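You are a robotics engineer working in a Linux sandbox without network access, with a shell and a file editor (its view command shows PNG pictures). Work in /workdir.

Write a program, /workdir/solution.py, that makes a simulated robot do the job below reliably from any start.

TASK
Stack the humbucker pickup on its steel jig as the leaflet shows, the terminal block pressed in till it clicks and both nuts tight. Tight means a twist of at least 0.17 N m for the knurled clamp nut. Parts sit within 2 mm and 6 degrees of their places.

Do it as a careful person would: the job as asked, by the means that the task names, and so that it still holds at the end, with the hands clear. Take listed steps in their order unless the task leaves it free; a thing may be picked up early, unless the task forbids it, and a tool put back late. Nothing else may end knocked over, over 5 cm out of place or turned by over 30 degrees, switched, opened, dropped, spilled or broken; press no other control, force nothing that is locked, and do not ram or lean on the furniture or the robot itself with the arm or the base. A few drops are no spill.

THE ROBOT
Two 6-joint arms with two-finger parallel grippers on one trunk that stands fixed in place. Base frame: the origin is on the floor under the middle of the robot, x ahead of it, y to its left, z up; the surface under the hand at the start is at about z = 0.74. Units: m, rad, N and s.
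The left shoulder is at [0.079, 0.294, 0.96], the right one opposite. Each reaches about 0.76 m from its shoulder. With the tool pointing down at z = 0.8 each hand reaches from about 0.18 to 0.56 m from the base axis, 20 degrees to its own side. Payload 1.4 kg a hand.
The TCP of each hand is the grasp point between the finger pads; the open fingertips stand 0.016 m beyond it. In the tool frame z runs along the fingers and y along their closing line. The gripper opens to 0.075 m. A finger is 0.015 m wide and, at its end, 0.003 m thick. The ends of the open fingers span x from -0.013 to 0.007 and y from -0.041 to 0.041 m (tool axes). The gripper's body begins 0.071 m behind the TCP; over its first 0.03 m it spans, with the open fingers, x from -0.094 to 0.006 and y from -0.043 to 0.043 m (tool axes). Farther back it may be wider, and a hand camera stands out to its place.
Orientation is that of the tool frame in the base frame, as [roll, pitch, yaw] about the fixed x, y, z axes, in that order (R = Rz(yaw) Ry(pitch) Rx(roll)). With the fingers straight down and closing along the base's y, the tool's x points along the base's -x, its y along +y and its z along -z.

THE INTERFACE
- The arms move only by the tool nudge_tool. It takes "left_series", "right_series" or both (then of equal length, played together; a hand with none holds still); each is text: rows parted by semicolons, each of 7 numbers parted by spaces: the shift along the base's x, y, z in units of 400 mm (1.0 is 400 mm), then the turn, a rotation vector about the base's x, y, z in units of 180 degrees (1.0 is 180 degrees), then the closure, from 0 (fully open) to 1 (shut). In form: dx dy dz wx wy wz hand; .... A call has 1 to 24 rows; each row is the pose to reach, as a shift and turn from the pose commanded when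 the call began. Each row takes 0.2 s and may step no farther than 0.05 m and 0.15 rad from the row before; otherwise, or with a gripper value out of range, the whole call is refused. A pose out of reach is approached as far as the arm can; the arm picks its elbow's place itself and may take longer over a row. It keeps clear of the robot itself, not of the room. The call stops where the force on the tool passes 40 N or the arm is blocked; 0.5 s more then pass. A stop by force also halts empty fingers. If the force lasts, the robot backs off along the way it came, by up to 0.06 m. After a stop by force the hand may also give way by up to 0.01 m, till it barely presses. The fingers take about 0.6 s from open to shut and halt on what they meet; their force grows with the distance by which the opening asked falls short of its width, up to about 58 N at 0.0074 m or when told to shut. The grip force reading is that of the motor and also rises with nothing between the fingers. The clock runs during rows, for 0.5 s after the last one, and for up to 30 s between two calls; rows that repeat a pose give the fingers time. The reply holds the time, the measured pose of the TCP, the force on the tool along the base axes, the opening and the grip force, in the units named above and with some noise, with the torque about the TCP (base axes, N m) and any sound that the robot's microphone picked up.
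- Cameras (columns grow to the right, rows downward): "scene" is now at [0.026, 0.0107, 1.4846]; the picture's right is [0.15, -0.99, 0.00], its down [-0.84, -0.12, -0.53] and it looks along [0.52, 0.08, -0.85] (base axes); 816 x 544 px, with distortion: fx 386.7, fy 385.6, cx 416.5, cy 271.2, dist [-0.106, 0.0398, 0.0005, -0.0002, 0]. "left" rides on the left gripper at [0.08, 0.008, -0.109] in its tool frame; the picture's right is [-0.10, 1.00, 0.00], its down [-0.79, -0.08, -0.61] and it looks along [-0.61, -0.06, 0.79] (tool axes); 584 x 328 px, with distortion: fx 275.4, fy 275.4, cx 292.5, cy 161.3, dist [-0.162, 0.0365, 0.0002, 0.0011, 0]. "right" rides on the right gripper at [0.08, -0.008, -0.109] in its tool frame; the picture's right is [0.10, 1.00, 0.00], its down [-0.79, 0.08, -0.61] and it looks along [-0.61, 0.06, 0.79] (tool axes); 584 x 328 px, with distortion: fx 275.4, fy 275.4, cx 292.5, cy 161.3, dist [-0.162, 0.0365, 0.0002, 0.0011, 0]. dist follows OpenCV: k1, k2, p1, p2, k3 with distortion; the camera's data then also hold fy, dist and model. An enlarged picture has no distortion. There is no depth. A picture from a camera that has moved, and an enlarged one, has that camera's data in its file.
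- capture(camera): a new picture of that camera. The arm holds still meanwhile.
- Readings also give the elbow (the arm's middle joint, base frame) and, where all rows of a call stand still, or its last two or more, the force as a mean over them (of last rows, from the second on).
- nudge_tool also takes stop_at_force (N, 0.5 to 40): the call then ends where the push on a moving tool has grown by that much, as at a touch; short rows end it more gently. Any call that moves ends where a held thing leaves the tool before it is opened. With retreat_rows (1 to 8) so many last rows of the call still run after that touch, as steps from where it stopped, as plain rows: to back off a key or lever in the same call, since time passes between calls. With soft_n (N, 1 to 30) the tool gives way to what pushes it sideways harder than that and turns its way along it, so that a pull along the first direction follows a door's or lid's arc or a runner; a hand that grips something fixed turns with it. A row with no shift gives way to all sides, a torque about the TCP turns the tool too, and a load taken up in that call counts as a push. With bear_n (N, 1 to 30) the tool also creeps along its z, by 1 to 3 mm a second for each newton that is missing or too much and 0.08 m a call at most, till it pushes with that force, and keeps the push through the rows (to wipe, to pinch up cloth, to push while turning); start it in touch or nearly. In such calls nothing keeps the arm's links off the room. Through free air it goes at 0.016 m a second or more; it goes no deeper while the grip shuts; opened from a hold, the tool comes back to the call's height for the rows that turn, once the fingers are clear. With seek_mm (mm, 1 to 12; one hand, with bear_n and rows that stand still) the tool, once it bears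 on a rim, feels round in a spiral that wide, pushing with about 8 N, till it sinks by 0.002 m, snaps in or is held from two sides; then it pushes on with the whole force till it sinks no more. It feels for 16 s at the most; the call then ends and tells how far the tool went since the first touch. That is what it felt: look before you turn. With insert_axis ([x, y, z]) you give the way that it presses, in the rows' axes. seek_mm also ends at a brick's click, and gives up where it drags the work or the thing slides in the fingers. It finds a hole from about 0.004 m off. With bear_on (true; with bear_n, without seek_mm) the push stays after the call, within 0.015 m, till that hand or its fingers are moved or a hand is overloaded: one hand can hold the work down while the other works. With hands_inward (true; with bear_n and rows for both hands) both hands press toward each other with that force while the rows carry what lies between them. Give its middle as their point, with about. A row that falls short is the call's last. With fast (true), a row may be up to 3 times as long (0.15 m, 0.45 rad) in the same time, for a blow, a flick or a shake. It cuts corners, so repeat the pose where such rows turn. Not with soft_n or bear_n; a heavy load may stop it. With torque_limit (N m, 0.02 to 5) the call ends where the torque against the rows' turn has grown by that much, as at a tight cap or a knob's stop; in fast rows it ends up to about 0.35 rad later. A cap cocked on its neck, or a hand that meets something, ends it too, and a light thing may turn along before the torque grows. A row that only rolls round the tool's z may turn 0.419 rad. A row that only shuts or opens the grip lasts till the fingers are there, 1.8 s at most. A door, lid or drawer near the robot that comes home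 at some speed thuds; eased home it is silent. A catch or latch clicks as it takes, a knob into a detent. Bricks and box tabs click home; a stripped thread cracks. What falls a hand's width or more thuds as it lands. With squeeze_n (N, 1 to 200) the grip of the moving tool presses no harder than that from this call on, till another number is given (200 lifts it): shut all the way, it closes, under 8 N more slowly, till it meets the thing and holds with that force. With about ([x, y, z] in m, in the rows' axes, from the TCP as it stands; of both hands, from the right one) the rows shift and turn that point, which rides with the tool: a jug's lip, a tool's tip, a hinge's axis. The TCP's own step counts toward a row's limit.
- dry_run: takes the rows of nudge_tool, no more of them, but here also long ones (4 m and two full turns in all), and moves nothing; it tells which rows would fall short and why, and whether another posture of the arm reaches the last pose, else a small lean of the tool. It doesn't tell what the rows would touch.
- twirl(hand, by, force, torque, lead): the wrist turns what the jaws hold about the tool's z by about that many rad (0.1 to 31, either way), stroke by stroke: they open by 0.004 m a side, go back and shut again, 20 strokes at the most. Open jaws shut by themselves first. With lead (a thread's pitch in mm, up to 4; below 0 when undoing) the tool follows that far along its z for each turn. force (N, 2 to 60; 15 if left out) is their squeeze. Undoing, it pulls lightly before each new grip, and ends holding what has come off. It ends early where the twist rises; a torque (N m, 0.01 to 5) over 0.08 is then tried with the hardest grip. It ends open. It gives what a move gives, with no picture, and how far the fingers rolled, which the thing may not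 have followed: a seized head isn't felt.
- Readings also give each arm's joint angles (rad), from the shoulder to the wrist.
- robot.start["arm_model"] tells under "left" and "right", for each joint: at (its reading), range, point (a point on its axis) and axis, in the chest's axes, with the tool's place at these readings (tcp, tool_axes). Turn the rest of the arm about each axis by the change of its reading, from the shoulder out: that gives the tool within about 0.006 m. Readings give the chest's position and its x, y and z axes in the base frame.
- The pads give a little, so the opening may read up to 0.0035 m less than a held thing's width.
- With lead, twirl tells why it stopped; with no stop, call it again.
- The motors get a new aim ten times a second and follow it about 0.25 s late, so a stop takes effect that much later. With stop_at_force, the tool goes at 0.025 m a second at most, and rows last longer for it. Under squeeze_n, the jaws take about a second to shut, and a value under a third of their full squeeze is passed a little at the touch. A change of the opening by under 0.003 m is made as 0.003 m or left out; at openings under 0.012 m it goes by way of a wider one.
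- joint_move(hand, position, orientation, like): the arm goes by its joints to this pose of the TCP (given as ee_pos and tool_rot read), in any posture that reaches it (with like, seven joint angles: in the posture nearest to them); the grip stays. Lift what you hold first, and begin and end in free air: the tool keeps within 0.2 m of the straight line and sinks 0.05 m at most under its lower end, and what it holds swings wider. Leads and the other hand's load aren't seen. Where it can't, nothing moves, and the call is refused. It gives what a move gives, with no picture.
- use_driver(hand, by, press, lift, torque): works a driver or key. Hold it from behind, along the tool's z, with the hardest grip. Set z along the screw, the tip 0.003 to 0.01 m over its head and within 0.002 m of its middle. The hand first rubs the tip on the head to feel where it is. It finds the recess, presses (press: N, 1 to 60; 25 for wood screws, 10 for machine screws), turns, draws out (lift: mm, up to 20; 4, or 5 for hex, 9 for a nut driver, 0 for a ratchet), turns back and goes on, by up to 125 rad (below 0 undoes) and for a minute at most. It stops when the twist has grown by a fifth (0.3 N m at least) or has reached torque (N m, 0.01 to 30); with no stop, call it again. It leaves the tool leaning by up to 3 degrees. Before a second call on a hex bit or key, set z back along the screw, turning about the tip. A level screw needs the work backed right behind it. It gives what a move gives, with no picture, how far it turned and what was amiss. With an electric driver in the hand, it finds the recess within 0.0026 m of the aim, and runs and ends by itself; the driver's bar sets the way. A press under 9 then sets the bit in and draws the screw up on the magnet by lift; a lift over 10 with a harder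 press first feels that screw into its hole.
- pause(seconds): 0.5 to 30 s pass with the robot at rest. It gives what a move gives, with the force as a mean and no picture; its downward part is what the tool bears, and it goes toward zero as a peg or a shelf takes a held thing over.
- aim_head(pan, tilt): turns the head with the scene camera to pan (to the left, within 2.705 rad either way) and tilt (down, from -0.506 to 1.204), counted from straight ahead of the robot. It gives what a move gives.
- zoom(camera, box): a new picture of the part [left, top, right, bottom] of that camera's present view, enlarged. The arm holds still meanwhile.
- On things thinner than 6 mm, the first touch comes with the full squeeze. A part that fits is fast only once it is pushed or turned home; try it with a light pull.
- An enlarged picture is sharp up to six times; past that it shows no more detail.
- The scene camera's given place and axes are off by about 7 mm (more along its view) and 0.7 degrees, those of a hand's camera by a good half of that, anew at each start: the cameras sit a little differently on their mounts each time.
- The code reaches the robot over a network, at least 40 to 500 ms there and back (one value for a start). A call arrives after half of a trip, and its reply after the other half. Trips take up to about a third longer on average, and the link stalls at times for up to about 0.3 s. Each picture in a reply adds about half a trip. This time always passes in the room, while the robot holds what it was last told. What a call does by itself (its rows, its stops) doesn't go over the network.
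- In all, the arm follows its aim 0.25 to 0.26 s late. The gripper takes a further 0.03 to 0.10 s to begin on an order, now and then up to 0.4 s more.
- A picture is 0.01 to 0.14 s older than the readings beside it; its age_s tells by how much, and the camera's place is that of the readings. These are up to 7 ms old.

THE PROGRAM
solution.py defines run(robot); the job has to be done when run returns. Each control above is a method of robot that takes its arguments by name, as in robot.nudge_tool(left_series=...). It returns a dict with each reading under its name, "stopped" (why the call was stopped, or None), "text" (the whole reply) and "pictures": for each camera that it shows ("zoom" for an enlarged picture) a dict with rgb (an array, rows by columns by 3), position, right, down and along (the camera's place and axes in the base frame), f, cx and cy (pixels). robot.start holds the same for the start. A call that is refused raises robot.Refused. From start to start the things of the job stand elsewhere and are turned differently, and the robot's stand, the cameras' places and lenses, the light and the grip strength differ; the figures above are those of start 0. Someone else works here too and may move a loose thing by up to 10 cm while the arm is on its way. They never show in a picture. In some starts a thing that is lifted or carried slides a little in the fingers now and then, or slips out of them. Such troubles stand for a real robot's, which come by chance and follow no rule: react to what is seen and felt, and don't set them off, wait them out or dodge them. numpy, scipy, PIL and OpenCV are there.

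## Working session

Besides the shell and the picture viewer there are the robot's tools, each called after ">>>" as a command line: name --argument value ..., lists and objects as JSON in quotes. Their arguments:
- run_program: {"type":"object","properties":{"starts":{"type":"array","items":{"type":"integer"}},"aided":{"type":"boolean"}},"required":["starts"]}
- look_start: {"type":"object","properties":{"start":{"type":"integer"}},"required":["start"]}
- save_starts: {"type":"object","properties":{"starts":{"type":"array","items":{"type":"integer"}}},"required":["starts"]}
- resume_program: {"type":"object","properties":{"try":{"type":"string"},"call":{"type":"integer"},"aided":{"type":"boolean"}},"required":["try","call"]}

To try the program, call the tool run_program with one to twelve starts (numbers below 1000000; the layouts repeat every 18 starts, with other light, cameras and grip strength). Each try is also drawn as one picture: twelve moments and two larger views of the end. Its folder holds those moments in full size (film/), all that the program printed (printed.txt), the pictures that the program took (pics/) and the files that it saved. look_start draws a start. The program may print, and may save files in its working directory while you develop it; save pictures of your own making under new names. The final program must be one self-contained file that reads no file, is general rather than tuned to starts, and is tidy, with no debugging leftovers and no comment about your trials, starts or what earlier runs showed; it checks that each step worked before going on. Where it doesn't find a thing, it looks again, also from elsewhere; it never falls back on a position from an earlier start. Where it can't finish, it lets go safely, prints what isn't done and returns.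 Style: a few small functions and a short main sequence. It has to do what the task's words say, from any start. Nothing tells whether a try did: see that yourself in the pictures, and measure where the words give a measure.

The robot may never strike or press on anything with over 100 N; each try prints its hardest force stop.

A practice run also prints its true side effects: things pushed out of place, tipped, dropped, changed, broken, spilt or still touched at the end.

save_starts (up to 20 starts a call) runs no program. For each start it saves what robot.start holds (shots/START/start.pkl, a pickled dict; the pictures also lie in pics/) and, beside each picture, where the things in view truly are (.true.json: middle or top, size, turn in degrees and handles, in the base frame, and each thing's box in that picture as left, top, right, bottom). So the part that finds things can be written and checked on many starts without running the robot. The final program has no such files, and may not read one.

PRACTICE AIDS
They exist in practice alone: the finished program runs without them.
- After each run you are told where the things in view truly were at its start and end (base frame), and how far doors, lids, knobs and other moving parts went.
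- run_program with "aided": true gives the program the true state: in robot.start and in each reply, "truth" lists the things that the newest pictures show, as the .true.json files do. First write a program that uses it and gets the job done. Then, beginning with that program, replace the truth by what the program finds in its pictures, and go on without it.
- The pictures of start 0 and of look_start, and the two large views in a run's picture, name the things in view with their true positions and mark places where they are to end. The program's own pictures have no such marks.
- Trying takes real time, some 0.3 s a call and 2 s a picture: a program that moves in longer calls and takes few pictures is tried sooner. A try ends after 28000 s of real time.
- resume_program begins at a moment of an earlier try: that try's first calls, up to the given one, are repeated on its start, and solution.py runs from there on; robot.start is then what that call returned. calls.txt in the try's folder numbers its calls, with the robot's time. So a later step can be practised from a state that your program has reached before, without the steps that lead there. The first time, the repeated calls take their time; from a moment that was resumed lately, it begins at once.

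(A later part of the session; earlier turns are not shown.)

```bash
cd /workdir/dev; cat p7_hand.py
```

```text
# ---------------------------------------------------------------- taking, putting down and fitting parts

SEATED = 2.6                        # a part that is seen higher over its place than this is stuck


def is_long(part):
    return bool(part.shape.radius > 30)


def upward(T):
    """The way up that stays between the fingers, for each mm of height."""
    way = Z - T[2, 1] * T[:3, 1]
    return way / way[2]


def wide_look(arm, point, scene, reach=75):
    """A picture round a point that shows enough of the scene to tell where the hand is."""
    distances = sorted(body.shape.distance(apply(inv(body.T), point)) for body in scene if body.kind != "board")
    view = arm.look(around(point, max(reach, distances[2] + 45)), scene)
    if view.share < 0.45:
        shot(view, scene + arm.own(), "lost")   #D
        raise Trouble("the hand's camera doesn't show what it should")
    return view


def outlook(arm, point, distance, aside=0):
    """A pose so far from a point that shows it to the hand's camera, as steeply as the arm's reach allows."""
    yaw = np.arctan2(*(point - arm.base)[1::-1]) + aside
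    poses = [pose(point, yaw * Z) @ pose(turn=(180 - tilt) * DEG * Y) @ pose(-distance * Z) for tilt in range(0, 56, 5)]
    return arm.above(poses[np.argmax(arm.margin(np.array(poses)).clip(None, 0.15))])


def attitude(views, part, others):
    """How well a part meets two views at best, whichever way it lies, and its pose then."""
    def fitted(body, shift, lift):
        lean = 0.1 if leans(body) else 2e-4
        return body.at(fit(views, [body], others, pose(body.middle), [shift, shift, lift, lean, lean, 0.15], 2 * shift)[0] @ body.T)

    def score(body):
        shares = [fit([view], [body], others, pose(body.middle), [0.5] * 3 + [0.01] * 3, 1.5)[1] for view in views]
        return np.mean(shares) * all(tint(view, body, others) > 0.06 for view in views) - 0.04 * leans(body)

    ground, turns = Ground(others), turned([*LOOKS[part.kind][1], ((68, 0, 0), 360)], 30)
    bodies = [fitted(part.at(pose(part.middle) @ turn @ pose(-part.shape.middle)), 4, 4) for turn in turns]
    bodies = [part] + [settle(body, body.middle + 1000 * Z, ground) for body in bodies]
    bodies += [body for body in askew(part.kind, others) if norm(body.middle - part.middle) < 15]
    bodies = [fitted(fitted(body, 2, 0.3), 0.7, 0.3) for body in bodies]
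    global FITS; FITS = [(score(body), body.T) for body in bodies]   #D
    return max(((score(body), body.T) for body in bodies), key=lambda found: found[0])


def examine(arm, part, others):
    """Looks at a part from two sides to find how it lies; tells whether it is there at all."""
    views, arm.asked = [], OPEN
    for aside in (0.6, -0.6):
        arm.travel(outlook(arm, part.middle, 38 + part.shape.radius, aside))
        wide_look(arm, part.middle, others, 62 + part.shape.radius)
        views.append(arm.view(around(part.middle, 20 + part.shape.radius)))
    share, T = attitude(views, part, others)
    say(f" examine {part.kind} {part.score:.2f} {f1(part.middle)} up {f1(part.T[:3, 2])}: {share:.2f} {f1(part.at(T).middle)} up {f1(T[:3, 2])}", 1)   #D
    shot(views[-1], others + [part.at(T)], "examine")   #D
    if share > 0.48:
        part.T, part.score = T, 1
    return share > 0.48


def sight(view, point):
    """A frame at a point, its z along the line of sight."""
    along = unit(point - view.eye)
    right = unit(np.cross(view.T[:3, 1], along))
    return frame(point, right, np.cross(along, right), along)


def align(arm, view, bodies, others, point, depth=0.01):
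    """Sets right, across the line of sight to a point, where the hand is; tells how well the bodies meet the picture."""
    spread = [1.5, 1.5, depth] + [depth / 100] * 3
    near_by, farther = (fit([view], bodies, others, sight(view, point), spread, search) for search in (1.5, 4.5))
    motion, share = farther if farther[1] > near_by[1] + 0.05 else near_by
    arm.correct(view, motion)
    return share


def widest_gap(ground, T, width):
    rise = ground.rise(T, width, 3).clip(0)
    return max(gap for gap in (3, 5, 7) if ground.rise(T, width, gap) <= rise + 0.5)


def touch_down(arm, ground, T, width, gap):
    """Lets the fingertips down on the ground, which tells their height better than a picture does."""
    arm.play(arm.shaken(arm.pressing(T, 3), 6))
    sunk, ray = ground.rise(arm.tool, width, gap) - 1.5, unit(apply(arm.tool, PAD) - (arm.tool @ arm.mount)[:3, 3])
    say(f" touched {sunk:.1f}")   #D
    if abs(sunk) < 5.5:
        arm.error = arm.error + np.r_[ray * ray[2] * sunk / (ray[2] ** 2 + 0.1), 0, 0, 0]
    arm.play([arm.aim_for(arm.tool)])


def pick(arm, world, part, T, grip, skew):
    """Takes a part with the tool at about pose T, after a good look at it."""
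    handling, others = HANDLING[part.kind], without(world, part)
    ground, width, on_part = Ground(others), skewed(handling.widths[grip], skew), inv(part.T) @ T
    up, rise, gap = upward(T), ground.rise(T, width, 3) - 1, widest_gap(ground, T, width)
    hover = max(part.top[2] + 18 - apply(T, PAD)[2], rise + 15)
    arm.asked = min(OPEN, width + 2 * gap)
    arm.travel(pose(hover * up) @ T)
    view = wide_look(arm, part.middle, others, part.shape.radius + 45)
    room = np.clip(min(body.shape.distance(apply(inv(body.T), part.middle)) for body in others) - 10, 0, 14)
    seek(view, [part], others + arm.own(), 6 + room)
    for attempt in range(6):
        was = part.T   #D
        share = refit(view, [part], others + arm.own(), 1, 0)
        goal = pose(max(rise, 0) * up) @ part.T @ on_part
        miss = offset(goal, arm.tool)
        shot(view, world + arm.own(), "pick"); say(f" pick {getattr(view, 'share', 0):.2f} {share:.2f} tint {tint(view, part, others + arm.own()):.2f} {part.kind == 'pole' and round(tint(view, part, others + arm.own(), ['brass']), 2) or ''} part {f6(offset(was, part.T))} err {f6(arm.error)} miss {f6(miss)}")   #D
        if share < 0.35 or tint(view, part, others + arm.own()) < 0.06:
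            raise Trouble("it is not where it was")
        if attempt and abs(miss[:3] @ goal[:3, 1]) < gap - 1 and norm(miss[:3] - miss[:3] @ goal[:3, 1] * goal[:3, 1]) < 1.5 + attempt / 2:
            break
        high = miss[2] > 4
        arm.go(goal, glide(arm.aim, arm.aim_for(pose(hover * up) @ goal), 15) if high else [], 8)
        if high and rise > -2:
            touch_down(arm, ground, goal, width, gap)
        view = arm.view(around(part.middle, part.shape.radius + 25))
        align(arm, view, [part], others + arm.own(), part.middle)
    else:
        raise Trouble("the fingers don't get round it")
    pad, across = apply(inv(arm.tool) @ part.T @ on_part, PAD), pose(turn=-skew * Z)[:3, :3] @ goal[:3, 1] @ arm.tool[:3, :3]
    squared = pose(-pad[1] * Y) @ about(pad, Rotation.align_vectors([Y], [across])[0].as_rotvec())
    held, arm.width = part.at(squared @ inv(arm.tool) @ part.T), handling.widths[grip]
    arm.grip(0, squeeze_n=200)
    say(f" closed {arm.opening:.1f} of {arm.width} force {arm.reply[arm.side + '_grasp_force']} moved {f6(offset(goal, arm.tool))}")   #D
    check_grip(arm)
    arm.held = held
    arm.play(glide(arm.aim, pose(hover * up) @ arm.aim, 10))
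    check_grip(arm)


def check_grip(arm):
    if not -4.5 < arm.opening - arm.width < 2:
        raise Trouble("it is not in the grip as it should be")


def check_hold(arm, view, others):
    """Measures how the part sits between the fingers, where it may have slid down or swung."""
    check_grip(arm)
    *hand, held = arm.own()
    pad, across = apply(arm.tool, PAD), arm.tool[:3, 1]
    up = unit(upward(arm.tool))
    pivot, best = frame(pad, np.cross(across, up), across, up), (0, np.eye(4))
    swings = (0, -5, 5, -10, 10, -16, 16, -24, 24) if is_long(held) else (0, -12, 12, -25, 25)
    for swing, down, spread in [(0, 0, 1)] + [(swing * DEG, down, 3) for down in (0, 5) for swing in swings]:
        motion = pose(-down * up) @ about(pad, swing * across)
        for search in (1 + spread, 0):
            step, share = fit([view], [held.at(motion @ held.T)], hand + others, pivot,
                              np.r_[0.3, 0.3, 1, 0.005, 0.03, 0.005] * [1, 1, spread, 1, spread, 1] * (1 + is_long(held)), search)
            motion = step @ motion
        if share > best[0] + 0.05:
            best = share, motion
        if best[0] > (0.75 if is_long(held) else 0.6):
            break
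    say(f"  hold {best[0]:.2f} {f6(offset(pivot, best[1] @ pivot))} tries {swing / DEG, down, spread}")   #D
    if best[0] < 0.25:
        shot(view, others + arm.own(), "badhold")   #D
        raise Trouble("it doesn't sit in the grip as it should")
    arm.held.T = inv(arm.tool) @ best[1] @ held.T


def close_look(arm, point, others, touching=False):
    """Sets right, across the line of sight, where the hand is and how it holds the part."""
    check_grip(arm)
    depth = 0.3 if is_long(arm.held) else 0.01
    view = arm.view(around(point, arm.held.shape.radius + 16))
    if (share := align(arm, view, others, arm.own(), point, depth)) < 0.3:
        view = wide_look(arm, point, others, 100)
    *hand, held = arm.own()
    step, held_share = fit([view], [held], hand + others, sight(view, held.middle), [0.7, 0.7, depth, 0.005, 0.005, 0.02], 1.5)
    say(f"  close {share:.2f} hold {held_share:.2f} {f6(offset(held.T, step @ held.T))} err {f6(arm.error)}")   #D
    if held_share > (0.65 if is_long(held) else 0.45):
        arm.held.T = inv(arm.tool) @ step @ held.T
    elif not touching:
        check_hold(arm, view, others)
    shot(view, others + arm.own(), "close")   #D
    return view


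def turn_to_suit(arm, ground, goal):
    """Takes the held part as the one among its equal turns that is handiest to bring to the goal."""
    handling = HANDLING[arm.held.kind]
    costs = tool_costs(arm, ground, goal @ handling.equal @ inv(arm.held.T), arm.width, handling.drop + 6)
    if np.isinf(costs.min()):
        raise Trouble("it can't be put there in this grip")
    arm.held.T = arm.held.T @ inv(handling.equal[costs.argmin()])


def let_go(arm, ground):
    """Opens the fingers as far as there is room and draws them off."""
    width = max(arm.width, arm.opening)
    arm.grip(width + 2 * widest_gap(ground, arm.tool, width))
    arm.held = None
    arm.play(glide(arm.aim, arm.aim_for(pose(28 * upward(arm.tool)) @ arm.tool), 8))


def put_by(arm, others, rest, checked=True):
    """Puts the held part down at a rest; returns the pose that it got."""
    ground = Ground(others)
    turn_to_suit(arm, ground, rest)
    arm.travel(pose(20 * Z) @ rest @ inv(arm.held.T))
    if checked:
        view = wide_look(arm, rest[:3, 3], others)
        check_hold(arm, view, others)
        shot(view, others + arm.own(), "rest")   #D
    T = rest @ inv(arm.held.T)
    T = pose((ground.rise(T, arm.width, 3) - 2).clip(0) * Z) @ T
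    arm.go(pose(2 * Z) @ T, mm=8)
    arm.play(arm.shaken(arm.pressing(T, 1.5), 6, 0.008))
    miss = offset(rest, arm.tool @ arm.held.T)
    say(f" rest err {f6(arm.error)} miss {f6(miss)}")   #D
    let_go(arm, ground)
    return pose(miss[:3] * [1, 1, 0]) @ rest


def stirred(arm, T, force, size):
    """Aims that come to press down at pose T, spiral out to this size and come back; wide ones also peck."""
    middle, twist = apply(T @ arm.held.T, arm.held.shape.middle), 0.004 * is_long(arm.held)
    pressed = arm.pressing(T, force), arm.pressing(T, force if size <= 3 else 0)
    late = offset(pressed[0], arm.aim)
    return [pose(r * np.array([np.cos(1.05 * i + size), np.sin(1.05 * i + size), 0])) @ about(middle, r * twist * np.sin(1.7 * i) * Z)
            @ shifted(pressed[i % 3 == 1 and i < 15], late * max(0, 1 - (i + 1) / 7))
            for i, r in enumerate(np.r_[np.linspace(size / 3, size, 16), size / 2, 0])]


def approach(arm, others, stack, guide, at):
    """Brings the held part over its place, and has a good look at both."""
    goal = guide.T @ pose(at)
    turn_to_suit(arm, Ground(others), goal)
    arm.travel(goal @ pose((HANDLING[arm.held.kind].rim + 16) * Z) @ inv(arm.held.T))
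    view = wide_look(arm, goal[:3, 3], others, 100)
    was = guide.T   #D
    share = seek(view, stack, without(others, *stack) + arm.own(), 12)
    shot(view, others + arm.own(), "wide"); say(f" wide {view.share:.2f} {share:.2f} stack {f6(offset(was, guide.T))} err {f6(arm.error)} miss {f6(offset(goal, arm.tool @ arm.held.T))}")   #D
    if share < 0.5:
        raise Trouble("the jig is not where it was")
    check_hold(arm, view, others)


def enter(arm, others, rim, attempt):
    """Sets the held part on the rim of what guides it and stirs it there; tells how high over the rim it ends."""
    def miss():
        return offset(rim, arm.tool @ arm.held.T)

    for _ in range(4):
        arm.go(rim @ pose(5 * Z) @ inv(arm.held.T), mm=8)
        if arm.held.kind == "block":
            socket_look(arm, others, rim, 0.003)
        close_look(arm, rim[:3, 3], others)
        say(f" hover miss {f6(miss())}")   #D
        if norm(miss()[:2]) < 1.5 + attempt / 2 and norm(miss()[3:]) < 1.2 * DEG:
            break
    if norm(miss()[:2]) > 6 or norm(miss()[3:]) > 6 * DEG:
        raise Trouble("the hand doesn't get over the place")
    handling, T = HANDLING[arm.held.kind], rim @ inv(arm.held.T)
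    down = [arm.aim_for(pose(z * Z) @ T) for z in (3.5, 2, 0.5)] + [arm.pressing(T, 1)]
    arm.play(down)
    for size in (3, 4, handling.stir):
        arm.play(stirred(arm, T, 3.2, size))
        if miss()[2] > -5 or norm(miss()[:2]) > 4:
            close_look(arm, rim[:3, 3], others, True)
        say(f" stir {size} miss {f6(miss())}")   #D
        sunk = miss()[2] < -handling.sink
        if norm(miss()[:2]) > (handling.stir - 0.5 if sunk else 6):
            return 0
        if sunk:
            break
        T = pose(-miss()[:3] * [1, 1, 0]) @ T
    return miss()[2]


def engage(arm, others, goal, seat):
    """Brings the held part onto its posts, pins or hole and has it seated. Where it rests on the rim tells how to aim better."""
    handling = HANDLING[arm.held.kind]
    rim = goal @ pose(handling.rim * Z)
    for attempt in range(6):
        height = enter(arm, others, rim, attempt)
        if height < -handling.sink and seat(arm, others, goal):
            return
        ray = unit((arm.tool @ arm.mount - rim)[:3, 3])
        rim = pose(ray * (ray[2] * height * (abs(height) < 5) / (ray[2] ** 2 + 0.25) + (-1) ** attempt * attempt * (1 - ray[2] ** 2))) @ rim
    raise Trouble("it doesn't go in")


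def lower(arm, others, goal):
    """Slides the held part down its guide, as far as the fingers can follow, stirring it; tells whether it got there."""
    def height():
        return (arm.tool @ arm.held.T - goal)[2, 3]

    T = pose((arm.tool @ arm.held.T - goal)[:3, 3] * [1, 1, 0]) @ goal @ inv(arm.held.T)
    low, size = (Ground(others).rise(T, arm.width, 3) - 1).clip(0), 2
    while height() > low + 1.5 and size < 7:
        before = height()
        depth = min(before - low + 5, 12)
        arm.play(stirred(arm, pose((before - depth + 5) * goal[:3, 2]) @ T, 2.2, size))
        size = size + 1.5 if height() > before - 1.5 else 2
        say(f" lower to {low:.1f} miss {f6(offset(goal, arm.tool @ arm.held.T))}")   #D
    arm.play(arm.shaken(arm.pressing(pose(height() * goal[:3, 2]) @ T, 0.7), 6))
    handling = HANDLING[arm.held.kind]
    return height() < low + min(4.5, handling.rim - handling.sink + 0.5)


def clicked(arm):
    return "snap" in arm.heard or "click" in arm.heard


def socket_look(arm, others, goal, lean=0.04):
    """How the held block is off a pose at its socket, which may have tipped with the jig; the hand's pose is counted from there."""
    stack, view = [body for body in others if body.kind in ("jig", "plate")], arm.view(around(goal[:3, 3], 75))
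    best = (0.45, np.eye(4))
    for tip in (0, -1.3, 1.3):
        motion = about(goal[:3, 3], tip * lean * others[0].T[:3, 0])
        for search in (6, 0):
            step, share = fit([view], [body.at(motion @ body.T) for body in stack], arm.own(), goal, [3] * 3 + [lean] * 3, search, (9, 6, 4, 3))
            motion = step @ motion
        if share > best[0] + 0.02:
            best = share, motion
    arm.correct(view, best[1])
    shot(view, others + arm.own(), "lean"); say(f"  lean {best[0]:.2f} {f6(offset(np.eye(4), inv(goal) @ arm.tool @ arm.held.T))}")   #D
    return offset(goal, arm.tool @ arm.held.T)


def press_home(arm, others, goal):
    """Pushes the held block down, harder and harder, keeping it straight in its socket; tells whether it clicks."""
    start, error = arm.tool, arm.error
    for count, force in enumerate((7, 11, 15, 19, 23, 26, 29, 29)):
        miss, lean = np.split(socket_look(arm, others, goal), 2)
        if not count and (norm(miss[:2]) > 3.5 or miss[2] > 3.6):      # its pins are not in the socket
            break
        T = about((arm.tool @ arm.held.T)[:3, 3], -0.8 * lean / max(1, norm(lean) / (5 * DEG))) @ arm.tool
        arm.play([arm.pressing(T, force - short) for short in (3, 2, 1, 0, 0)])
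        say(f" press {force} miss {f6(offset(goal, arm.tool @ arm.held.T))} F {arm.reply[arm.side + '_contact_force']}")   #D
        if clicked(arm) or norm(offset(goal, arm.tool @ arm.held.T)[:3]) > 12:
            break
    arm.error = error
    arm.play(glide(arm.aim, arm.pressing(start, 1), 12))
    return clicked(arm)


def find_in_place(arm, part, others, stack):
    """How far a part stands above its place, which is its pose; None if it isn't seen there."""
    view = wide_look(arm, part.middle, others + [part], 100)
    refit(view, stack + [part], without(others, *stack) + arm.own(), 1, 1)
    view = arm.view(around(part.middle, part.shape.radius + 25))
    align(arm, view, others, arm.own() + [part], part.middle)
    loose, fits = part.kind in ("sleeve", "nut"), []
    for z in np.arange(0, HANDLING[part.kind].rim + 2, 2.0 - loose):
        raised = part.at(part.T @ pose(z * Z))
        spread = ([0.7, 0.7, 0.2] if loose else [0.1, 0.1, 1.5]) + [0.01, 0.01, 0.005]
        motion, share = fit([view], [raised], others + arm.own(), pose(part.middle), spread, 1.5 * loose)
        seen = part.at(motion @ raised.T)
        fits.append((share - 0.004 * z - 0.1 * loose * norm((seen.T - raised.T)[:2, 3]), share, seen))
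    _, share, seen = max(fits, key=lambda found: found[0])
    shot(view, others + [seen] + arm.own(), "placed"); say(f" placed {share:.2f} tint {tint(view, seen, others + arm.own()):.2f} off {f6(offset(part.T, seen.T))}", share < 0.6 or (seen.T - part.T)[2, 3] > 1.5)   #D
    if share < 0.5 or tint(view, seen, others + arm.own()) < 0.12:
        return None
    height = (seen.T - part.T)[2, 3]
    if height < SEATED and is_long(part):
        refit(view, [part], others + arm.own(), 0.3, 0)
    return height


def height_of(arm, part, others, stack):
    """How far a part stands above its place, looked for from where the hand is and then from elsewhere; None if it isn't there."""
    steep = not arm.parked and unit((arm.tool @ arm.mount)[:3, 3] - part.top)[2] > 0.45
    for aside in (None if steep else 0, 0.5, -0.5):
        if aside is not None:
            arm.asked = OPEN
            arm.travel(outlook(arm, part.top, 50, aside))
        if (height := find_in_place(arm, part, others, stack)) is not None:
            return height
```

```bash
cd /workdir/dev; cat p2_parts.py p5_plan.py
```

```text
# ---------------------------------------------------------------- the things of the job

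TWO, FOUR = (-1, 1), (-1.5, -0.5, 0.5, 1.5)
FLAT, TIPPED, SIDE, END = (0, 0, 0), (42, 0, 0), (90, 0, 0), (0, 90, 0)     # how a thing may lie, as turns in degrees
TABLE, MAT = 740.0, 751.0
POST, PIN, ROW, PITCH, SOCKET = 66, 42, 13, 19, -40.4    # where the posts, pins, coils, poles and the socket are


def chamfered(r, z0, z1, x=0, y=0, edge=1.0, n=32):
    return np.vstack([ring(r - edge, z0, x, y, n), rod(r, z0 + edge, z1 - edge, x, y, n), ring(r - edge, z1, x, y, n)])


def through(r, z0, z1, x=0, y=0):
    return [hole(r, z1, x, y), hole(r, z0, x, y, -1)]


def finger(side):
    levels = [[(x, side * y, z) for x in (far, near) for y in (0, thick)]
              for z, far, near, thick in ((16, -5, 5.5, 2.2), (15, -5.5, 6, 2.9), (-10, -28, 6, 7.15), (-66, -78, 6, 28))]
    return Shape([np.vstack(levels[:3]), np.vstack(levels[2:])], step=1)


SHAPES = {
    "board": Shape([slab(637.4, 248.8, -11, -1), slab(631.4, 242.8, -1, 0)], step=3),
    "mat": Shape([slab(631.4, 242.8, -0.1, 0)], step=3),
    "tray": Shape([slab(162, 81, 0, 6)], [hole(5.5, 6, i * 42, j * 22.5) for i in FOUR for j in TWO]),
    "holder": Shape([slab(30, 30, 0, 8)], [hole(7, 8)]),
    "riser": Shape([slab(8, 50, 0, 9, i * 35) for i in TWO]),
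    "jig": Shape([slab(179.2, 99.6, 0, 13.6)] + [np.vstack([rod(2.5, 13, 48, i * POST, n=16), ring(1.4, 50, i * POST, n=16)]) for i in TWO]),
    "plate": Shape([slab(154, 58, 0, 2.8), slab(28, 19, 0, 2.8, 0, -38.5), slab(18, 10, 2.8, 9.2, 0, SOCKET)]
                   + [np.vstack([rod(1.75, 2, 14.4, i * PIN, j * ROW, 16), ring(0.8, 16, i * PIN, j * ROW, 16)]) for i in TWO for j in TWO],
                   [hole(3.25, 2.8, i * POST) for i in TWO] + [(slab(12.4, 3.8, 9.2, 9.2, 0, SOCKET)[[0, 2, 6, 4]], Z)]),
    "block": Shape([slab(17.7, 9.9, 0, 13.8)] + [slab(1.1, 2.3, -4.8, 0, i * 5) for i in (-1, 0, 1)],
                   [hole(1.8, 13.8, i * 5) for i in (-1, 0, 1)], step=1),
    "coil": Shape([slab(96, 24, z, z + 1.5, corner=5.5) for z in (0, 14.5)] + [slab(93, 21, 1.5, 14.5, corner=4.5)],
                  sum([through(5.1, 0, 16, i * PITCH) for i in FOUR] + [through(2.35, 0, 16, i * PIN) for i in TWO], [])),
    "pole": Shape([chamfered(4.7, 0, 23, edge=1.2)], step=1),
    "cover": Shape([slab(104, 58, 0, 19.6), slab(152, 20, 0, 2.8)],
                   [hole(5.8, 19.6, i * PITCH, j * ROW) for i in FOUR for j in TWO] + [hole(3.35, 2.8, i * POST) for i in TWO]),
    "sleeve": Shape([rod(7, 0, 20)], through(2.9, 0, 20), step=1),
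    "nut": Shape([rod(12.4, 2.3, 11.7), rod(8, 0, 2.3)], through(2.75, 0, 11.7)),
}
FINGERS = {side: finger(side) for side in TWO}


def fingers(T, opening):
    return [Body("finger", T @ pose([0, side * opening / 2, 0]), FINGERS[side]) for side in TWO]


# The leaflet's steps: kind, colour, the step whose part guides this one (0: the jig), and the place in that part's axes.
STEPS = [("jig", "", 0, (0, 0, 0)), ("plate", "", 0, (0, 0, 14)), ("block", "", 1, (0, SOCKET, 9.2)),
         ("coil", "cream", 1, (0, -ROW, 3)), ("coil", "black", 1, (0, ROW, 3)),
         *[("pole", metal, coil, (i * PITCH, 0, 0)) for metal, coil in (("brass", 3), ("steel", 4)) for i in FOUR],
         ("cover", "", 0, (0, 0, 17)),
         *[(kind, "", 0, (i * POST, 0, z)) for kind, z in (("sleeve", 20), ("nut", 45)) for i in TWO]]


# ---------------------------------------------------------------- choosing grips

PAD = 10 * Z                        # the point between the pads that goes to a part's grip point
ROOMS = np.array([1, 3, 6, 10, 16])  # by how much the height maps are widened
RELAY = 5                           # the cost of putting a part by and taking it anew
HALF_TURN = [np.eye(4), pose(turn=np.pi * Z)]
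ROUND = [pose(turn=a * DEG * Z) for a in range(0, 360, 10)]


def both_ways_up(turns, height):
    return turns + [T @ about(height / 2 * Z, np.pi * X) for T in turns]


def grips(width, axis, points, step=5):
    """Tool poses all round a closing axis, in the part's frame, each with its width and its cost."""
    across = np.cross(axis, X if axis[1] else Y)
    return [(pose(point, a * DEG * axis) @ frame((0, 0, 0), np.cross(way * axis, across), way * axis, across) @ pose(-PAD),
             width, cost) for *point, cost in points for way in TWO for a in np.arange(0, 360, step)]


class Handling:
    """For a kind: its grips, the turns that leave it the same, the ways it may be put by, how much higher it may be taken,
    how far it may drop into its place, how high over that place it meets its guide, how far it sinks as that takes it,
    and how far it may be stirred on the guide's rim without slipping off."""

    def __init__(self, grips, equal, rests, rise, drop, rim, sink=2.3, stir=5.5):
        self.grips, self.widths, self.costs = (np.array(column) for column in zip(*grips))
        self.equal, self.rests, self.rise, self.drop = np.array(equal), turned(rests, 45), rise, drop
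        self.rim, self.sink, self.stir = rim, sink, stir


def turned(ways, step):
    return [pose(turn=yaw * DEG * Z) @ pose(turn=np.array(lie) * DEG) for lie, span in ways for yaw in range(0, span, step)]


ALONG = (-30, -15, 0, 15, 30)
HANDLING = {
    "plate": Handling(grips(58, Y, [(x, 0, 3.5, 0) for x in (-33, 33)]), HALF_TURN[:1], [(FLAT, 360)], 4.6, 8, 36),
    "block": Handling(grips(18, X, [(0, 0, 9, 0)]) + grips(10, Y, [(0, 0, 10, 0.5)]) + grips(18.6, Z, [(0, 0, 4.5, 4)], 10)
                      + sum([grips(22.3, unit(X + way * 0.7 * Z), [(0, 0, 6.9, 8)], 10) for way in TWO], []),
                      HALF_TURN, [(SIDE, 360)], 7.5, 1, 4.8, 1.2, 4.5),
    "coil": Handling(grips(24, Y, [(x, 0, 16, abs(x) / 15) for x in ALONG]) + grips(16, Z, [(0, 6, 8, 0)]),
                     both_ways_up(HALF_TURN, 16), [(FLAT, 180)], 2, 10.7, 13),
    "pole": Handling(grips(9.4, Y, [(0, 0, 17, 0)]), both_ways_up(ROUND, 23), [(FLAT, 1), (SIDE, 180)], 7.5, 10, 16),
    "cover": Handling(grips(58, Y, [(x, 0, 12, abs(x) / 15) for x in ALONG]), HALF_TURN, [(FLAT, 180)], 4, 5, 33),
    "sleeve": Handling(grips(14, Y, [(0, 0, 14, 0)]), both_ways_up(ROUND, 20), [(FLAT, 1), (SIDE, 180)], 5.5, 10, 30),
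    "nut": Handling(grips(24.8, Y, [(0, 0, 9, 0)], 2.5), ROUND, [(FLAT, 1)], 3, 0, 5, 3.7, 4.5),
}


def hand_points():
    """Points on the outside of the hand: place, side, whether the finger's opening moves it, and the room it needs."""
    rows = []
    for z in (16.5, 12, 7, *range(0, -53, -7), -53):
        far, thick = -9.5 - 1.24 * (16 - z), np.interp(z, [-66, -10, 16], [28, 7.2, 2.8])
        across = [(0, 0), (0, 1), (thick, 1)] + [(thick / 2, 1)] * (z < -20)
        rows += [(x, side * y, z, side, opens, z < 0) for side in TWO for x in (far, 6) for y, opens in across]
    rows += [(x, y, z, 0, 0, 2) for x, z in ((-94, -58), (-94, -75), (6, -71)) for y in np.linspace(-45, 45, 7)]
    rows += [(x, y, -71, 0, 0, 2) for x in (-70, -45, -20) for y in (-45, 45)]
    rows += [(x, y, z, 0, 0, 2) for x, z in ((72, -99), (92, -108), (104, -126), (20, -166)) for y in (-22, -7, 7, 22)]
    rows += [(-100, y, z, 0, 0, 3) for y in (-45, -15, 15, 45) for z in (-100, -166)]
    return np.array(rows, float)


class Ground:
    """Height maps of the table with these bodies on it, in steps of 1 mm."""
    corner, hand = np.array([100, -600]), hand_points()

    def __init__(self, bodies):
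        heights = np.full((1400, 800), TABLE, np.float32)
        for body in bodies:
            for corners, planes in zip(body.shape.solids, body.shape.planes):
                corners, planes = (apply(body.T, corners)[:, :2] - self.corner).round().astype(np.int32), planes @ inv(body.T)
                low = (corners := corners.clip(0, [799, 1399]).astype(np.int32)).min(0)
                patch = cv2.fillConvexPoly(np.zeros(np.ptp(corners, axis=0)[::-1] + 1, np.uint8), cv2.convexHull(corners - low), 1)
                x, y = (np.argwhere(patch)[:, ::-1] + low).T
                roofs = planes[planes[:, 2] > 0.5]
                tops = -(np.column_stack([x, y]) + self.corner) @ (roofs[:, :2] / roofs[:, 2:3]).T - roofs[:, 3] / roofs[:, 2]
                heights[y, x] = np.maximum(heights[y, x], tops.min(1))
            for corners, _ in body.shape.rims if body.kind == "tray" else ():
                cv2.fillConvexPoly(heights, (apply(body.T, corners)[:, :2] - self.corner).round().astype(np.int32), MAT)
        self.maps = np.stack([cv2.dilate(heights, cv2.getStructuringElement(cv2.MORPH_ELLIPSE, (2 * r + 1,) * 2)) for r in ROOMS])

    def height(self, points, room=0):
        x, y = np.moveaxis((points[..., :2] - self.corner + 0.5).astype(int), -1, 0)
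        return self.maps[room, y.clip(0, 1399), x.clip(0, 799)]

    def rise(self, T, width, gap, more=0):
        """How far the hand at these poses has to rise to be clear, its fingers a gap away from the part."""
        side, opens, room = self.hand[:, 3], self.hand[:, 4], self.hand[:, 5].astype(int)
        out = side * (np.asarray(width)[..., None] / 2 + opens * gap)
        points = self.hand[:, :3] @ T[..., :3, :3].swapaxes(-1, -2) + T[..., None, :3, 3] + out[..., None] * T[..., None, :3, 1]
        return (self.height(points, room + more) + ROOMS[room] - points[..., 2]).max(-1)


for name, way in HANDLING.items():      # a grip costs more the more of the part reaches out of the camera's view
    way.costs = way.costs + [(apply(inv(grip), SHAPES[name].corners) @ [1, 0, 0.16] - 58).max().clip(0) / 8 for grip in way.grips]


def tool_costs(arm, ground, T, width, may_rise):
    """How awkward it is for an arm to come down to each of these tool poses; infinite where it can't."""
    cost = np.full(T.shape[:-2], np.inf)
    ok = T[..., 2, 2] < -0.4
    margin = np.minimum(arm.margin(T[ok]), arm.margin(pose(30 * Z) @ T[ok]))
    ok[ok], margin = margin > 0.004, margin[margin > 0.004]
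    T, width = T[ok], np.broadcast_to(width, ok.shape)[ok]
    rise = ground.rise(T, width, 3).clip(0)
    cramped = (ground.rise(T, width, 6, 1) - rise).clip(0, 12)
    tilt = np.hypot(np.arctan2(-T[:, 2, 0], -T[:, 2, 2]) - 5 * DEG, 2 * np.arcsin(T[:, 2, 1]))
    failed = sum((T[:, :3, :3] * failure[:3, :3]).sum((1, 2)) > 1 + 2 * np.cos(12 * DEG) for failure in arm.failures)
    cost[ok] = np.where(rise <= may_rise, (tilt / 0.45) ** 2 + 0.15 / margin + 0.2 * rise + 0.2 * cramped + 2 * failed, np.inf)
    return cost


def grip_costs(arms, ground, kind, T, may_rise, skew=0):
    """For each arm and grip, the cost of holding a part at pose T, and the tool's pose. A skewed grip turns the part as it shuts."""
    handling = HANDLING[kind]
    tools = (T @ handling.equal)[:, None] @ handling.grips
    pads = (tools @ pose(PAD))[..., :3, 3]
    tools = pose(turn=skew * Z) @ tools
    tools[..., :3, 3] += pads - apply(pose(turn=skew * Z), pads)
    widths = skewed(handling.widths, skew)
    costs = np.array([tool_costs(arm, ground, tools, widths, may_rise) for arm in arms]) + np.where(widths < OPEN - 5, 0, np.inf)
    return costs.min(1) + handling.costs / 2, tools[costs.argmin(1), np.arange(len(widths))]


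def grazing(tools):
    """The cost of tool poses from which the hand's camera looks nearly level, and so tells distances badly."""
    return 20 * (0.77 + tools[..., 2, 2]).clip(0)


def skewed(width, skew):
    return width / np.cos(skew) + 20 * np.tan(abs(skew))


def rests(board, ground, kind, turns, most=4):
    """Clear poses on the table in front of the board, a few for each turn."""
    spots = [apply(board.T, (along, -out, TABLE - MAT)) for along in range(-330, 331, 55) for out in (175, 215)]
    spots.sort(key=lambda spot: abs(spot[1] - board.T[1, 3] / 2))
    poses = []
    for body in (Body(kind, turn) for turn in turns):
        points = apply(body.T, body.shape.points[::4]) - body.middle
        clear = [spot for spot in spots if ground.height(spot + points, -1).max() < TABLE + 1]
        poses += [pose(spot - [*body.middle[:2], body.corners[:, 2].min()]) @ body.T for spot in clear[:2 * most:2] + clear[3:2 * most:4]]
    return poses


def on_its_side(part):
    return part.kind == "coil" and abs(part.T[2, 2]) < 0.6


def plan(arms, world, part, goal):
    """The cheapest way of a part to its goal: cost, part, and the first move's arm, tool pose, grip, skew and rest (None: the goal)."""
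    ground, handling = Ground(without(world, part)), HANDLING[part.kind]
    give, tools = grip_costs(arms, ground, part.kind, goal, handling.drop)
    give += 3 * grazing(tools)
    take, tools = grip_costs(arms, ground, part.kind, part.T, handling.rise)
    moves = [(take + grazing(tools) + give + [[0.7 * arm.parked] for arm in arms], tools, 0, None)]
    if moves[0][0].min() > 2 * RELAY:
        poses = rests(world[0], ground, part.kind, turned([(TIPPED, 360)], 45) if on_its_side(part) else handling.rests)
        holds = np.array([grip_costs(arms, ground, part.kind, T, 1 if T[2, 2] > 0.9 else handling.rise)[0] for T in poses]).reshape(len(poses), *give.shape)
        onward = np.zeros(len(poses)) if on_its_side(part) else (holds + give).min((1, 2), initial=np.inf)
        onward = np.minimum(onward, [((hold + holds).min((1, 2)) + onward).min() + RELAY for hold in holds])
        for skew in np.array([0, -20, 20, -35, 35, -50, 50]) * DEG if part.kind != "block" else [0]:
            costs, tools = grip_costs(arms, ground, part.kind, part.T, handling.rise, skew)
            costs += grazing(tools) + RELAY + 14 * abs(skew)
            moves += [(costs + hold + later, tools, skew, T) for hold, later, T in zip(holds, onward, poses)]
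    costs, tools, skew, rest = min(moves, key=lambda move: move[0].min())
    arm, grip = np.unravel_index(costs.argmin(), costs.shape)
    return costs.min(), part, arms[arm], tools[arm, grip], grip, skew, rest
```

```bash
cd /workdir/dev; cat p9_job.py p8_nut.py
```

```text
# ---------------------------------------------------------------- the job

class Bench:
    """The robot and what it knows of the table: what is fixed, the jig with its stack, and the loose parts."""

    def __init__(self, robot):
        self.robot, self.camera = robot, Camera(robot, "scene")
        self.arms = [Arm(robot, side) for side in ("left", "right")]
        self.fixed, self.stack, self.loose = [], [], []
        self.view, self.empty = None, []    # the last overview, and the spots at which it only seems to show a part
        self.taken, self.released, self.slack, self.troubles = None, None, False, 0
        robot.aim_head(pan=0.1, tilt=0.98)
        self.eye = camera_pose(robot.capture(camera="scene")["pictures"]["scene"])

    @property
    def world(self):
        return self.fixed + self.stack + self.loose

    def goal(self, step):
        _, _, guide, at = STEPS[step]
        return self.stack[guide].T @ pose(at)

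    def survey(self):
        """Finds everything anew, as the head sees it with the arms out of the way."""
        for arm in self.arms:
            arm.park()
        whole = self.camera.zoom(self.eye, [[x, y, MAT] for x in (300, 750) for y in (-450, 700)])
        if not len(patch := largest(green(whole.rgb), 3)):
            raise Trouble("the board is not to be seen")
        corners = whole.on_level(patch, MAT)
        view = Overview(self.camera, self.eye, (corners.min(0) + corners.max(0)) / 2 - 15 * X)
        if not (board := find_board(view)):
            raise Trouble("the board is not to be seen")
        self.fixed, self.loose = board + find_leaflet(view, board[0]), []
        for body in self.fixed:
            view.explain(body, [])
        self.find_stack(view)
        self.find_loose(view)

    def find_stack(self, view):
        """Finds the jig with what is stacked on it; a bare jig is taken so that the plate's tab comes to the front."""
        if self.stack[1:]:
            share = seek(view, self.stack, self.fixed, 25)
            say(f"stack {share:.2f}", 1)   #D
            for body in self.stack:
                view.explain(body, near(self.world, body))
        elif found := find(view, self.fixed, "jig", 1):
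            self.stack = [max((found[0].at(found[0].T @ turn) for turn in HALF_TURN), key=lambda jig: jig.T[0, 1])]
        else:
            raise Trouble("the jig is not to be seen")

    def find_loose(self, view):
        """Finds the parts that are still to be stacked and aren't known; where the hand has missed one, there is none."""
        lacking = Counter(step[:2] for step in STEPS[len(self.stack):]) - Counter((part.kind, part.colour) for part in self.loose)
        for kind in LOOKS:
            if count := sum(n for (of, _), n in lacking.items() if of == kind):
                self.loose += find(view, self.world, kind, count, [spot for of, spot in self.empty if of == kind])
        self.view = view
        say("survey " + " ".join(f"{b.kind[:2]}{b.colour[:1]}{getattr(b, 'score', 0):.2f}" for b in self.loose), 1); keep(view, self.world)   #D

    def look_round(self, arm):
        """Looks with a hand's camera for the parts that the head doesn't see, also on the stack."""
        middle = self.stack[0].middle + np.sign(arm.base[1]) * 100 * Y
        self.turn_to(arm)
        arm.asked = OPEN
        arm.travel(outlook(arm, middle, 220))
        wide_look(arm, middle, self.world, 300)
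        view = Overview(arm.camera, arm.tool @ arm.mount, middle)
        for body in self.world + arm.own():
            view.explain(body, near(self.world, body), ("plate", "coil", "cover") if body in self.stack else ())
        self.find_loose(view)

    def get_bearings(self, arm):
        """Lets an arm find out where its camera and its hand truly are."""
        way = unit((self.fixed[0].middle - arm.base) * [1, 1, 0])
        spot = (arm.base + 360 * way) * [1, 1, 0] + 880 * Z
        self.turn_to(arm)
        arm.travel(pose(spot, np.arctan2(way[1], way[0]) * Z) @ pose(turn=175 * DEG * Y))
        arm.calibrate()
        view = wide_look(arm, spot + 110 * way - 130 * Z, self.world, 300)
        arm.camera.white = white_of(view.rgb)
        for body in self.fixed[1:4] + self.stack + self.loose:
            if view.shows(view.project(body.corners)).all() or hinge(body, self.fixed) is not None:
                refit(view, [body], near(self.world, body) + arm.own(), 1, 0)
        shot(view, self.world + arm.own(), "bearings"); say(f"bearings {arm.side} {view.share:.2f} {f6(arm.error)} jig up {f1(self.stack[0].T[:3, 2] / DEG)}")   #D

    def turn_to(self, arm):
        for other in without(self.arms, arm):
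            other.park()

    def verify(self, part):
        """Has a close look at a doubtful part; if it isn't there, the next best in the last overview takes its turn."""
        arm = min(self.arms, key=lambda arm: norm(arm.base - part.middle))
        self.turn_to(arm)
        if not examine(arm, part, without(self.world, part)):
            self.empty.append((part.kind, part.middle))
            self.loose.remove(part)
            self.find_loose(self.view)

    def wanted(self):
        """The loose parts that would do for the next step; one that is stuck over its place goes first."""
        step, lookers = len(self.stack), list(self.arms)
        for _ in range(8):
            parts = [part for part in self.loose if (part.kind, part.colour) == STEPS[step][:2]]
            if sure := [part for part in parts if part.score > (0.99 if self.troubles > 1 else 0.3 if is_long(part) else 0.48)]:
                return [part for part in sure if norm((part.T - self.goal(step))[:2, 3]) < 3] or sure
            if parts:
                self.verify(parts[0])
            elif lookers:
                self.look_round(lookers.pop())
        self.empty = []
        raise Trouble("it is not to be seen")

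    def place(self):
        """Brings a part for the next step to its place, by way of the table where the first grip can't take it there."""
        step = len(self.stack)
        for _ in range(6):
            if self.released and self.seated(*self.released):
                return
            plans = [plan(self.arms, self.world, part, self.goal(step)) for part in self.wanted()]
            cost, self.taken, arm, T, grip, skew, rest = min(plans, key=lambda move: move[0])
            say(f"{step} {self.taken.kind} {self.taken.colour} at {f1(self.taken.middle)} {arm.side} cost {cost:.0f} tilt {np.arctan2(-T[2, 0], -T[2, 2]) / DEG:.0f} skew {skew / DEG:.0f} rest {rest is not None and f1(rest[:3, 3])}", step in (3, 13))   #D
            if np.isinf(cost):
                raise Trouble("there is no way to take it to its place")
            self.turn_to(arm)
            pick(arm, self.world, self.taken, T, grip, skew)
            self.released = None
            if rest is None:
                self.fit_in(arm, self.taken, step)
            else:
                self.taken.T = put_by(arm, without(self.world, self.taken), rest)
                if leans(self.taken):
                    self.survey()
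        raise Trouble("it doesn't get to its place")

    def fit_in(self, arm, part, step):
        """Puts the held part in its place."""
        others, arm.heard = without(self.world, part), ""
        approach(arm, others, self.stack, self.stack[STEPS[step][2]], STEPS[step][3])
        try:
            engage(arm, others, self.goal(step), press_home if part.kind == "block" else lower)
        except Trouble:
            if arm.opening > 2 and not (part.kind == "block" and clicked(arm)):     # else it may have slipped into its place
                raise
        self.released = arm, part
        let_go(arm, Ground(others))

    def seated(self, arm, part):
        """Looks whether the part that an arm has let go sits in its place; if so, it now belongs to the stack."""
        part.T, part.score = self.goal(len(self.stack)), 1
        self.loose = [other for other in self.loose if other.kind != part.kind or norm(other.middle - part.middle) > 12]
        self.turn_to(arm)
        height = height_of(arm, part, self.world, self.stack)
        if clicked(arm) if part.kind == "block" else height is not None and height < SEATED + min(self.troubles, 1.5):
            self.stack, self.released = self.stack + [part], None
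            return True
        if height is None:
            self.released = None
            raise Trouble("it is not to be seen in its place")
        part.T = part.T @ pose(height * Z)
        self.loose.append(part)
        return False

    def screw_down(self):
        """Tightens the nut that has just been put on, with the arm that turns it best."""
        nut, goal = self.stack[-1], self.goal(len(self.stack) - 1) @ pose(-THREAD * Z)
        others = without(self.world, nut)
        ground = Ground(others)
        arm = max(self.arms, key=lambda arm: len(stroke(arm, ground, goal)) - arm.parked)
        self.turn_to(arm)
        if self.troubles:
            nut.T = goal
            if (height := height_of(arm, nut, others, self.stack[:-1])) is None:
                self.stack, self.slack = self.stack[:-1], False
                raise Trouble("the nut has come off")
            nut.T = goal @ pose(height * Z)
        tighten(arm, nut, goal, others)

    def advance(self):
        """Does the next step of the leaflet, at first and after any trouble with a new look at everything."""
        if self.troubles or not self.stack:
            self.free_hands()
            self.survey()
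        for arm in self.arms:
            if not arm.errors:
                self.get_bearings(arm)
        if not self.slack:
            self.place()
            self.slack = self.stack[-1].kind == "nut"
        if self.slack:
            self.screw_down()
            self.slack = False

    def put_aside(self, arm, ground):
        """Puts down what an arm holds: at a proper rest, else where it came from, else in whatever way it is held."""
        handling, kind = HANDLING[arm.held.kind], arm.held.kind
        as_held = [pose(turn=yaw * Z) @ pose(turn=170 * DEG * Y) @ pose(turn=turn_of(arm.held.T)) for yaw in (-0.6, 0, 0.6)]
        for poses in (rests(self.fixed[0], ground, kind, handling.rests), [self.taken.T], rests(self.fixed[0], ground, kind, as_held)):
            costs = [tool_costs(arm, ground, T @ handling.equal @ inv(arm.held.T), arm.width, handling.drop + 6).min() for T in poses]
            if min(costs, default=np.inf) < np.inf:
                return put_by(arm, without(self.world, self.taken), poses[np.argmin(costs)], False)
        raise Trouble("there is no room to put it down")

    def free_hands(self):
        """Puts down whatever is still held, and draws the hands off."""
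        ground = Ground(without(self.world, self.taken))
        for arm in sorted(self.arms, key=lambda arm: arm.parked):
            if arm.held and arm.opening > 2 and not self.released:
                self.put_aside(arm, ground)
            elif arm.asked < OPEN and not arm.parked:
                let_go(arm, ground)
            arm.park()

    def insist(self, work, tries):
        """Does a piece of work, trying again after any trouble; returns the last trouble if it never got done."""
        for self.troubles in range(tries):
            try:
                checkpoint(self)   #D
                work()
            except (Trouble, self.robot.Refused, ValueError, IndexError, cv2.error) as trouble:
                say(f"TROUBLE {len(self.stack)}: {trouble}", 1); note_trouble(trouble)   #D
                last = trouble
                for arm in self.arms:
                    arm.failures += [arm.tool] * (not arm.parked)
                if COUNT[0] > 13: break   #D
            else:
                for arm in self.arms:
                    arm.failures = []
                return None
        return last


def run(robot):
    robot = Tap(robot)   #D
    bench = Bench(robot)
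    for step in range(1, len(STEPS)):
        if trouble := bench.insist(bench.advance, 9):
            left = ", ".join(f"{colour} {kind}".strip() for kind, colour, *_ in STEPS[step:])
            print(f"Not done, as {trouble}: {left}.")
            break
    else:
        print("Done: the pickup is stacked, the terminal block has clicked and both nuts are tight.")
    if trouble := bench.insist(bench.free_hands, 3):
        print(f"The hands are not clear, as {trouble}.")
    save()   #D


# ---------------------------------------------------------------- screwing the nuts on

THREAD = 5                          # how far a nut has to be screwed down from where it drops to on its post
TIGHT = 0.4                         # the twist to be read, in N m: the 0.17 that are asked for, with room for the joints' friction


def sweep(arm, ground, T, nut):
    """The tool poses that the arm can turn through from pose T round the axis of a nut's pose: backward, and forward."""
    ways = [np.array([about(nut[:3, 3], sense * a * nut[:3, 2]) @ T for a in np.arange(0, 5.5, 0.125)]) for sense in (1, -1)]
    return [list(way[:np.argmin((arm.margin(way) > 0.06) & (ground.rise(way, 25, 7) < 3))]) for way in ways]


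def stroke(arm, ground, nut):
    """The tool poses of a long forward stroke on a nut, with the wrist as nearly over it as may be."""
    yaw, strokes = np.arctan2(*(nut[:3, 3] - arm.base)[1::-1]), []
    for tilt in range(15, 51, 5):
        T = pose(apply(nut, 10 * Z), np.cross(Z, nut[:3, 2])) @ pose(turn=yaw * Z) @ pose(turn=(180 - tilt) * DEG * Y) @ pose(-PAD)
        back, forth = sweep(arm, ground, T, nut)
        strokes.append((min(len(back), 13) + min(len(forth), 13) - tilt / 5, back[12:0:-1] + forth[:13]))
    return max(strokes, key=lambda found: found[0])[1]


def get_round(arm, nut, goal, others, T):
    """Brings the open fingers round a nut, to pose T; tells how high the nut still stands over its goal."""
    for _ in range(3):
        arm.go(T, mm=8)
        view = arm.view(around(nut.middle, 40))
        align(arm, view, others + [nut], arm.own(), nut.middle)
        motion, share = fit([view], [nut], others + arm.own(), nut.T, [0.15, 0.15, 1, 0.005, 0.005, 0.005], 1)
        shot(view, others + [nut] + arm.own(), "nut"); say(f"  nut {share:.2f} tint {tint(view, nut, others + arm.own()):.2f} {f6(offset(goal, motion @ nut.T))} err {f6(arm.error)} miss {f6(offset(T, arm.tool))}")   #D
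        if share < 0.3:
            raise Trouble("the nut is not to be seen between the fingers")
        height = (motion @ nut.T - goal)[2, 3]
        nut.T = goal @ pose(height * Z)
        if norm(offset(T, arm.tool)[:3]) < 3:
            break
    return height


def wrench(arm, way):
    """Twists the held nut on in small steps; tells whether it got tight, which it also is if hard-gripping fingers ride over its corners."""
    twists, openings = [], []
    for T in way:
        went = arm.play([arm.pressing(T, 2)] * 4, torque_limit=1)
        twists.append(arm.reply[arm.side + "_moment"][2])
        openings.append(arm.opening)
        twist = max(np.convolve(twists, [0.5, 0.5]))
        if (tight := twist > TIGHT or twist > 0.8 * TIGHT and arm.opening > min(openings) + 0.8) or not went:
            break
    say(" twist " + " ".join(f"{100 * m:.0f}/{w:.1f}" for m, w in zip(twists, openings)), 1)   #D
    arm.play([arm.aim_for(arm.tool)] * 3, torque_limit=1)
    return tight


def tighten(arm, nut, goal, others):
    """Screws a nut down stroke by stroke, with a light grip till it is nearly seated, and twists it tight."""
    def reached():
        return int(np.argmin([norm(offset(T, arm.tool)[3:]) for T in way]))

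    ground, stopped, arm.asked = Ground(others), False, 39
    arm.travel(pose(25 * Z) @ stroke(arm, ground, nut.T)[0])
    wide_look(arm, nut.middle, others, 100)
    for count in range(28):
        way = stroke(arm, ground, nut.T)
        height = get_round(arm, nut, goal, others, way[0])
        hard = height < 1.3 or height < SEATED and (stopped or count > 14)
        arm.grip(0, squeeze_n=48 if hard else 12)
        w = arm.opening   #D
        stopped = not arm.play([arm.pressing(T, 1.5) for T in way[1:]], torque_limit=0.15)
        say(f" stroke {count} of {len(way)} h {height:.2f} {hard} w {w:.1f} {arm.opening:.1f} at {reached()} pad {f1(apply(arm.tool, PAD) - nut.T[:3, 3])} M {arm.reply[arm.side + '_moment']} F {arm.reply[arm.side + '_contact_force']}", stopped)   #D
        tight = hard and stopped and arm.opening > 18 and wrench(arm, way[reached():])
        arm.grip(39)
        if tight:
            return arm.play(glide(arm.aim, arm.aim_for(pose(28 * Z) @ arm.tool), 8))
        arm.play([arm.aim_for(T) for T in way[reached()::-1]])
    raise Trouble("the nut doesn't get tight")
```

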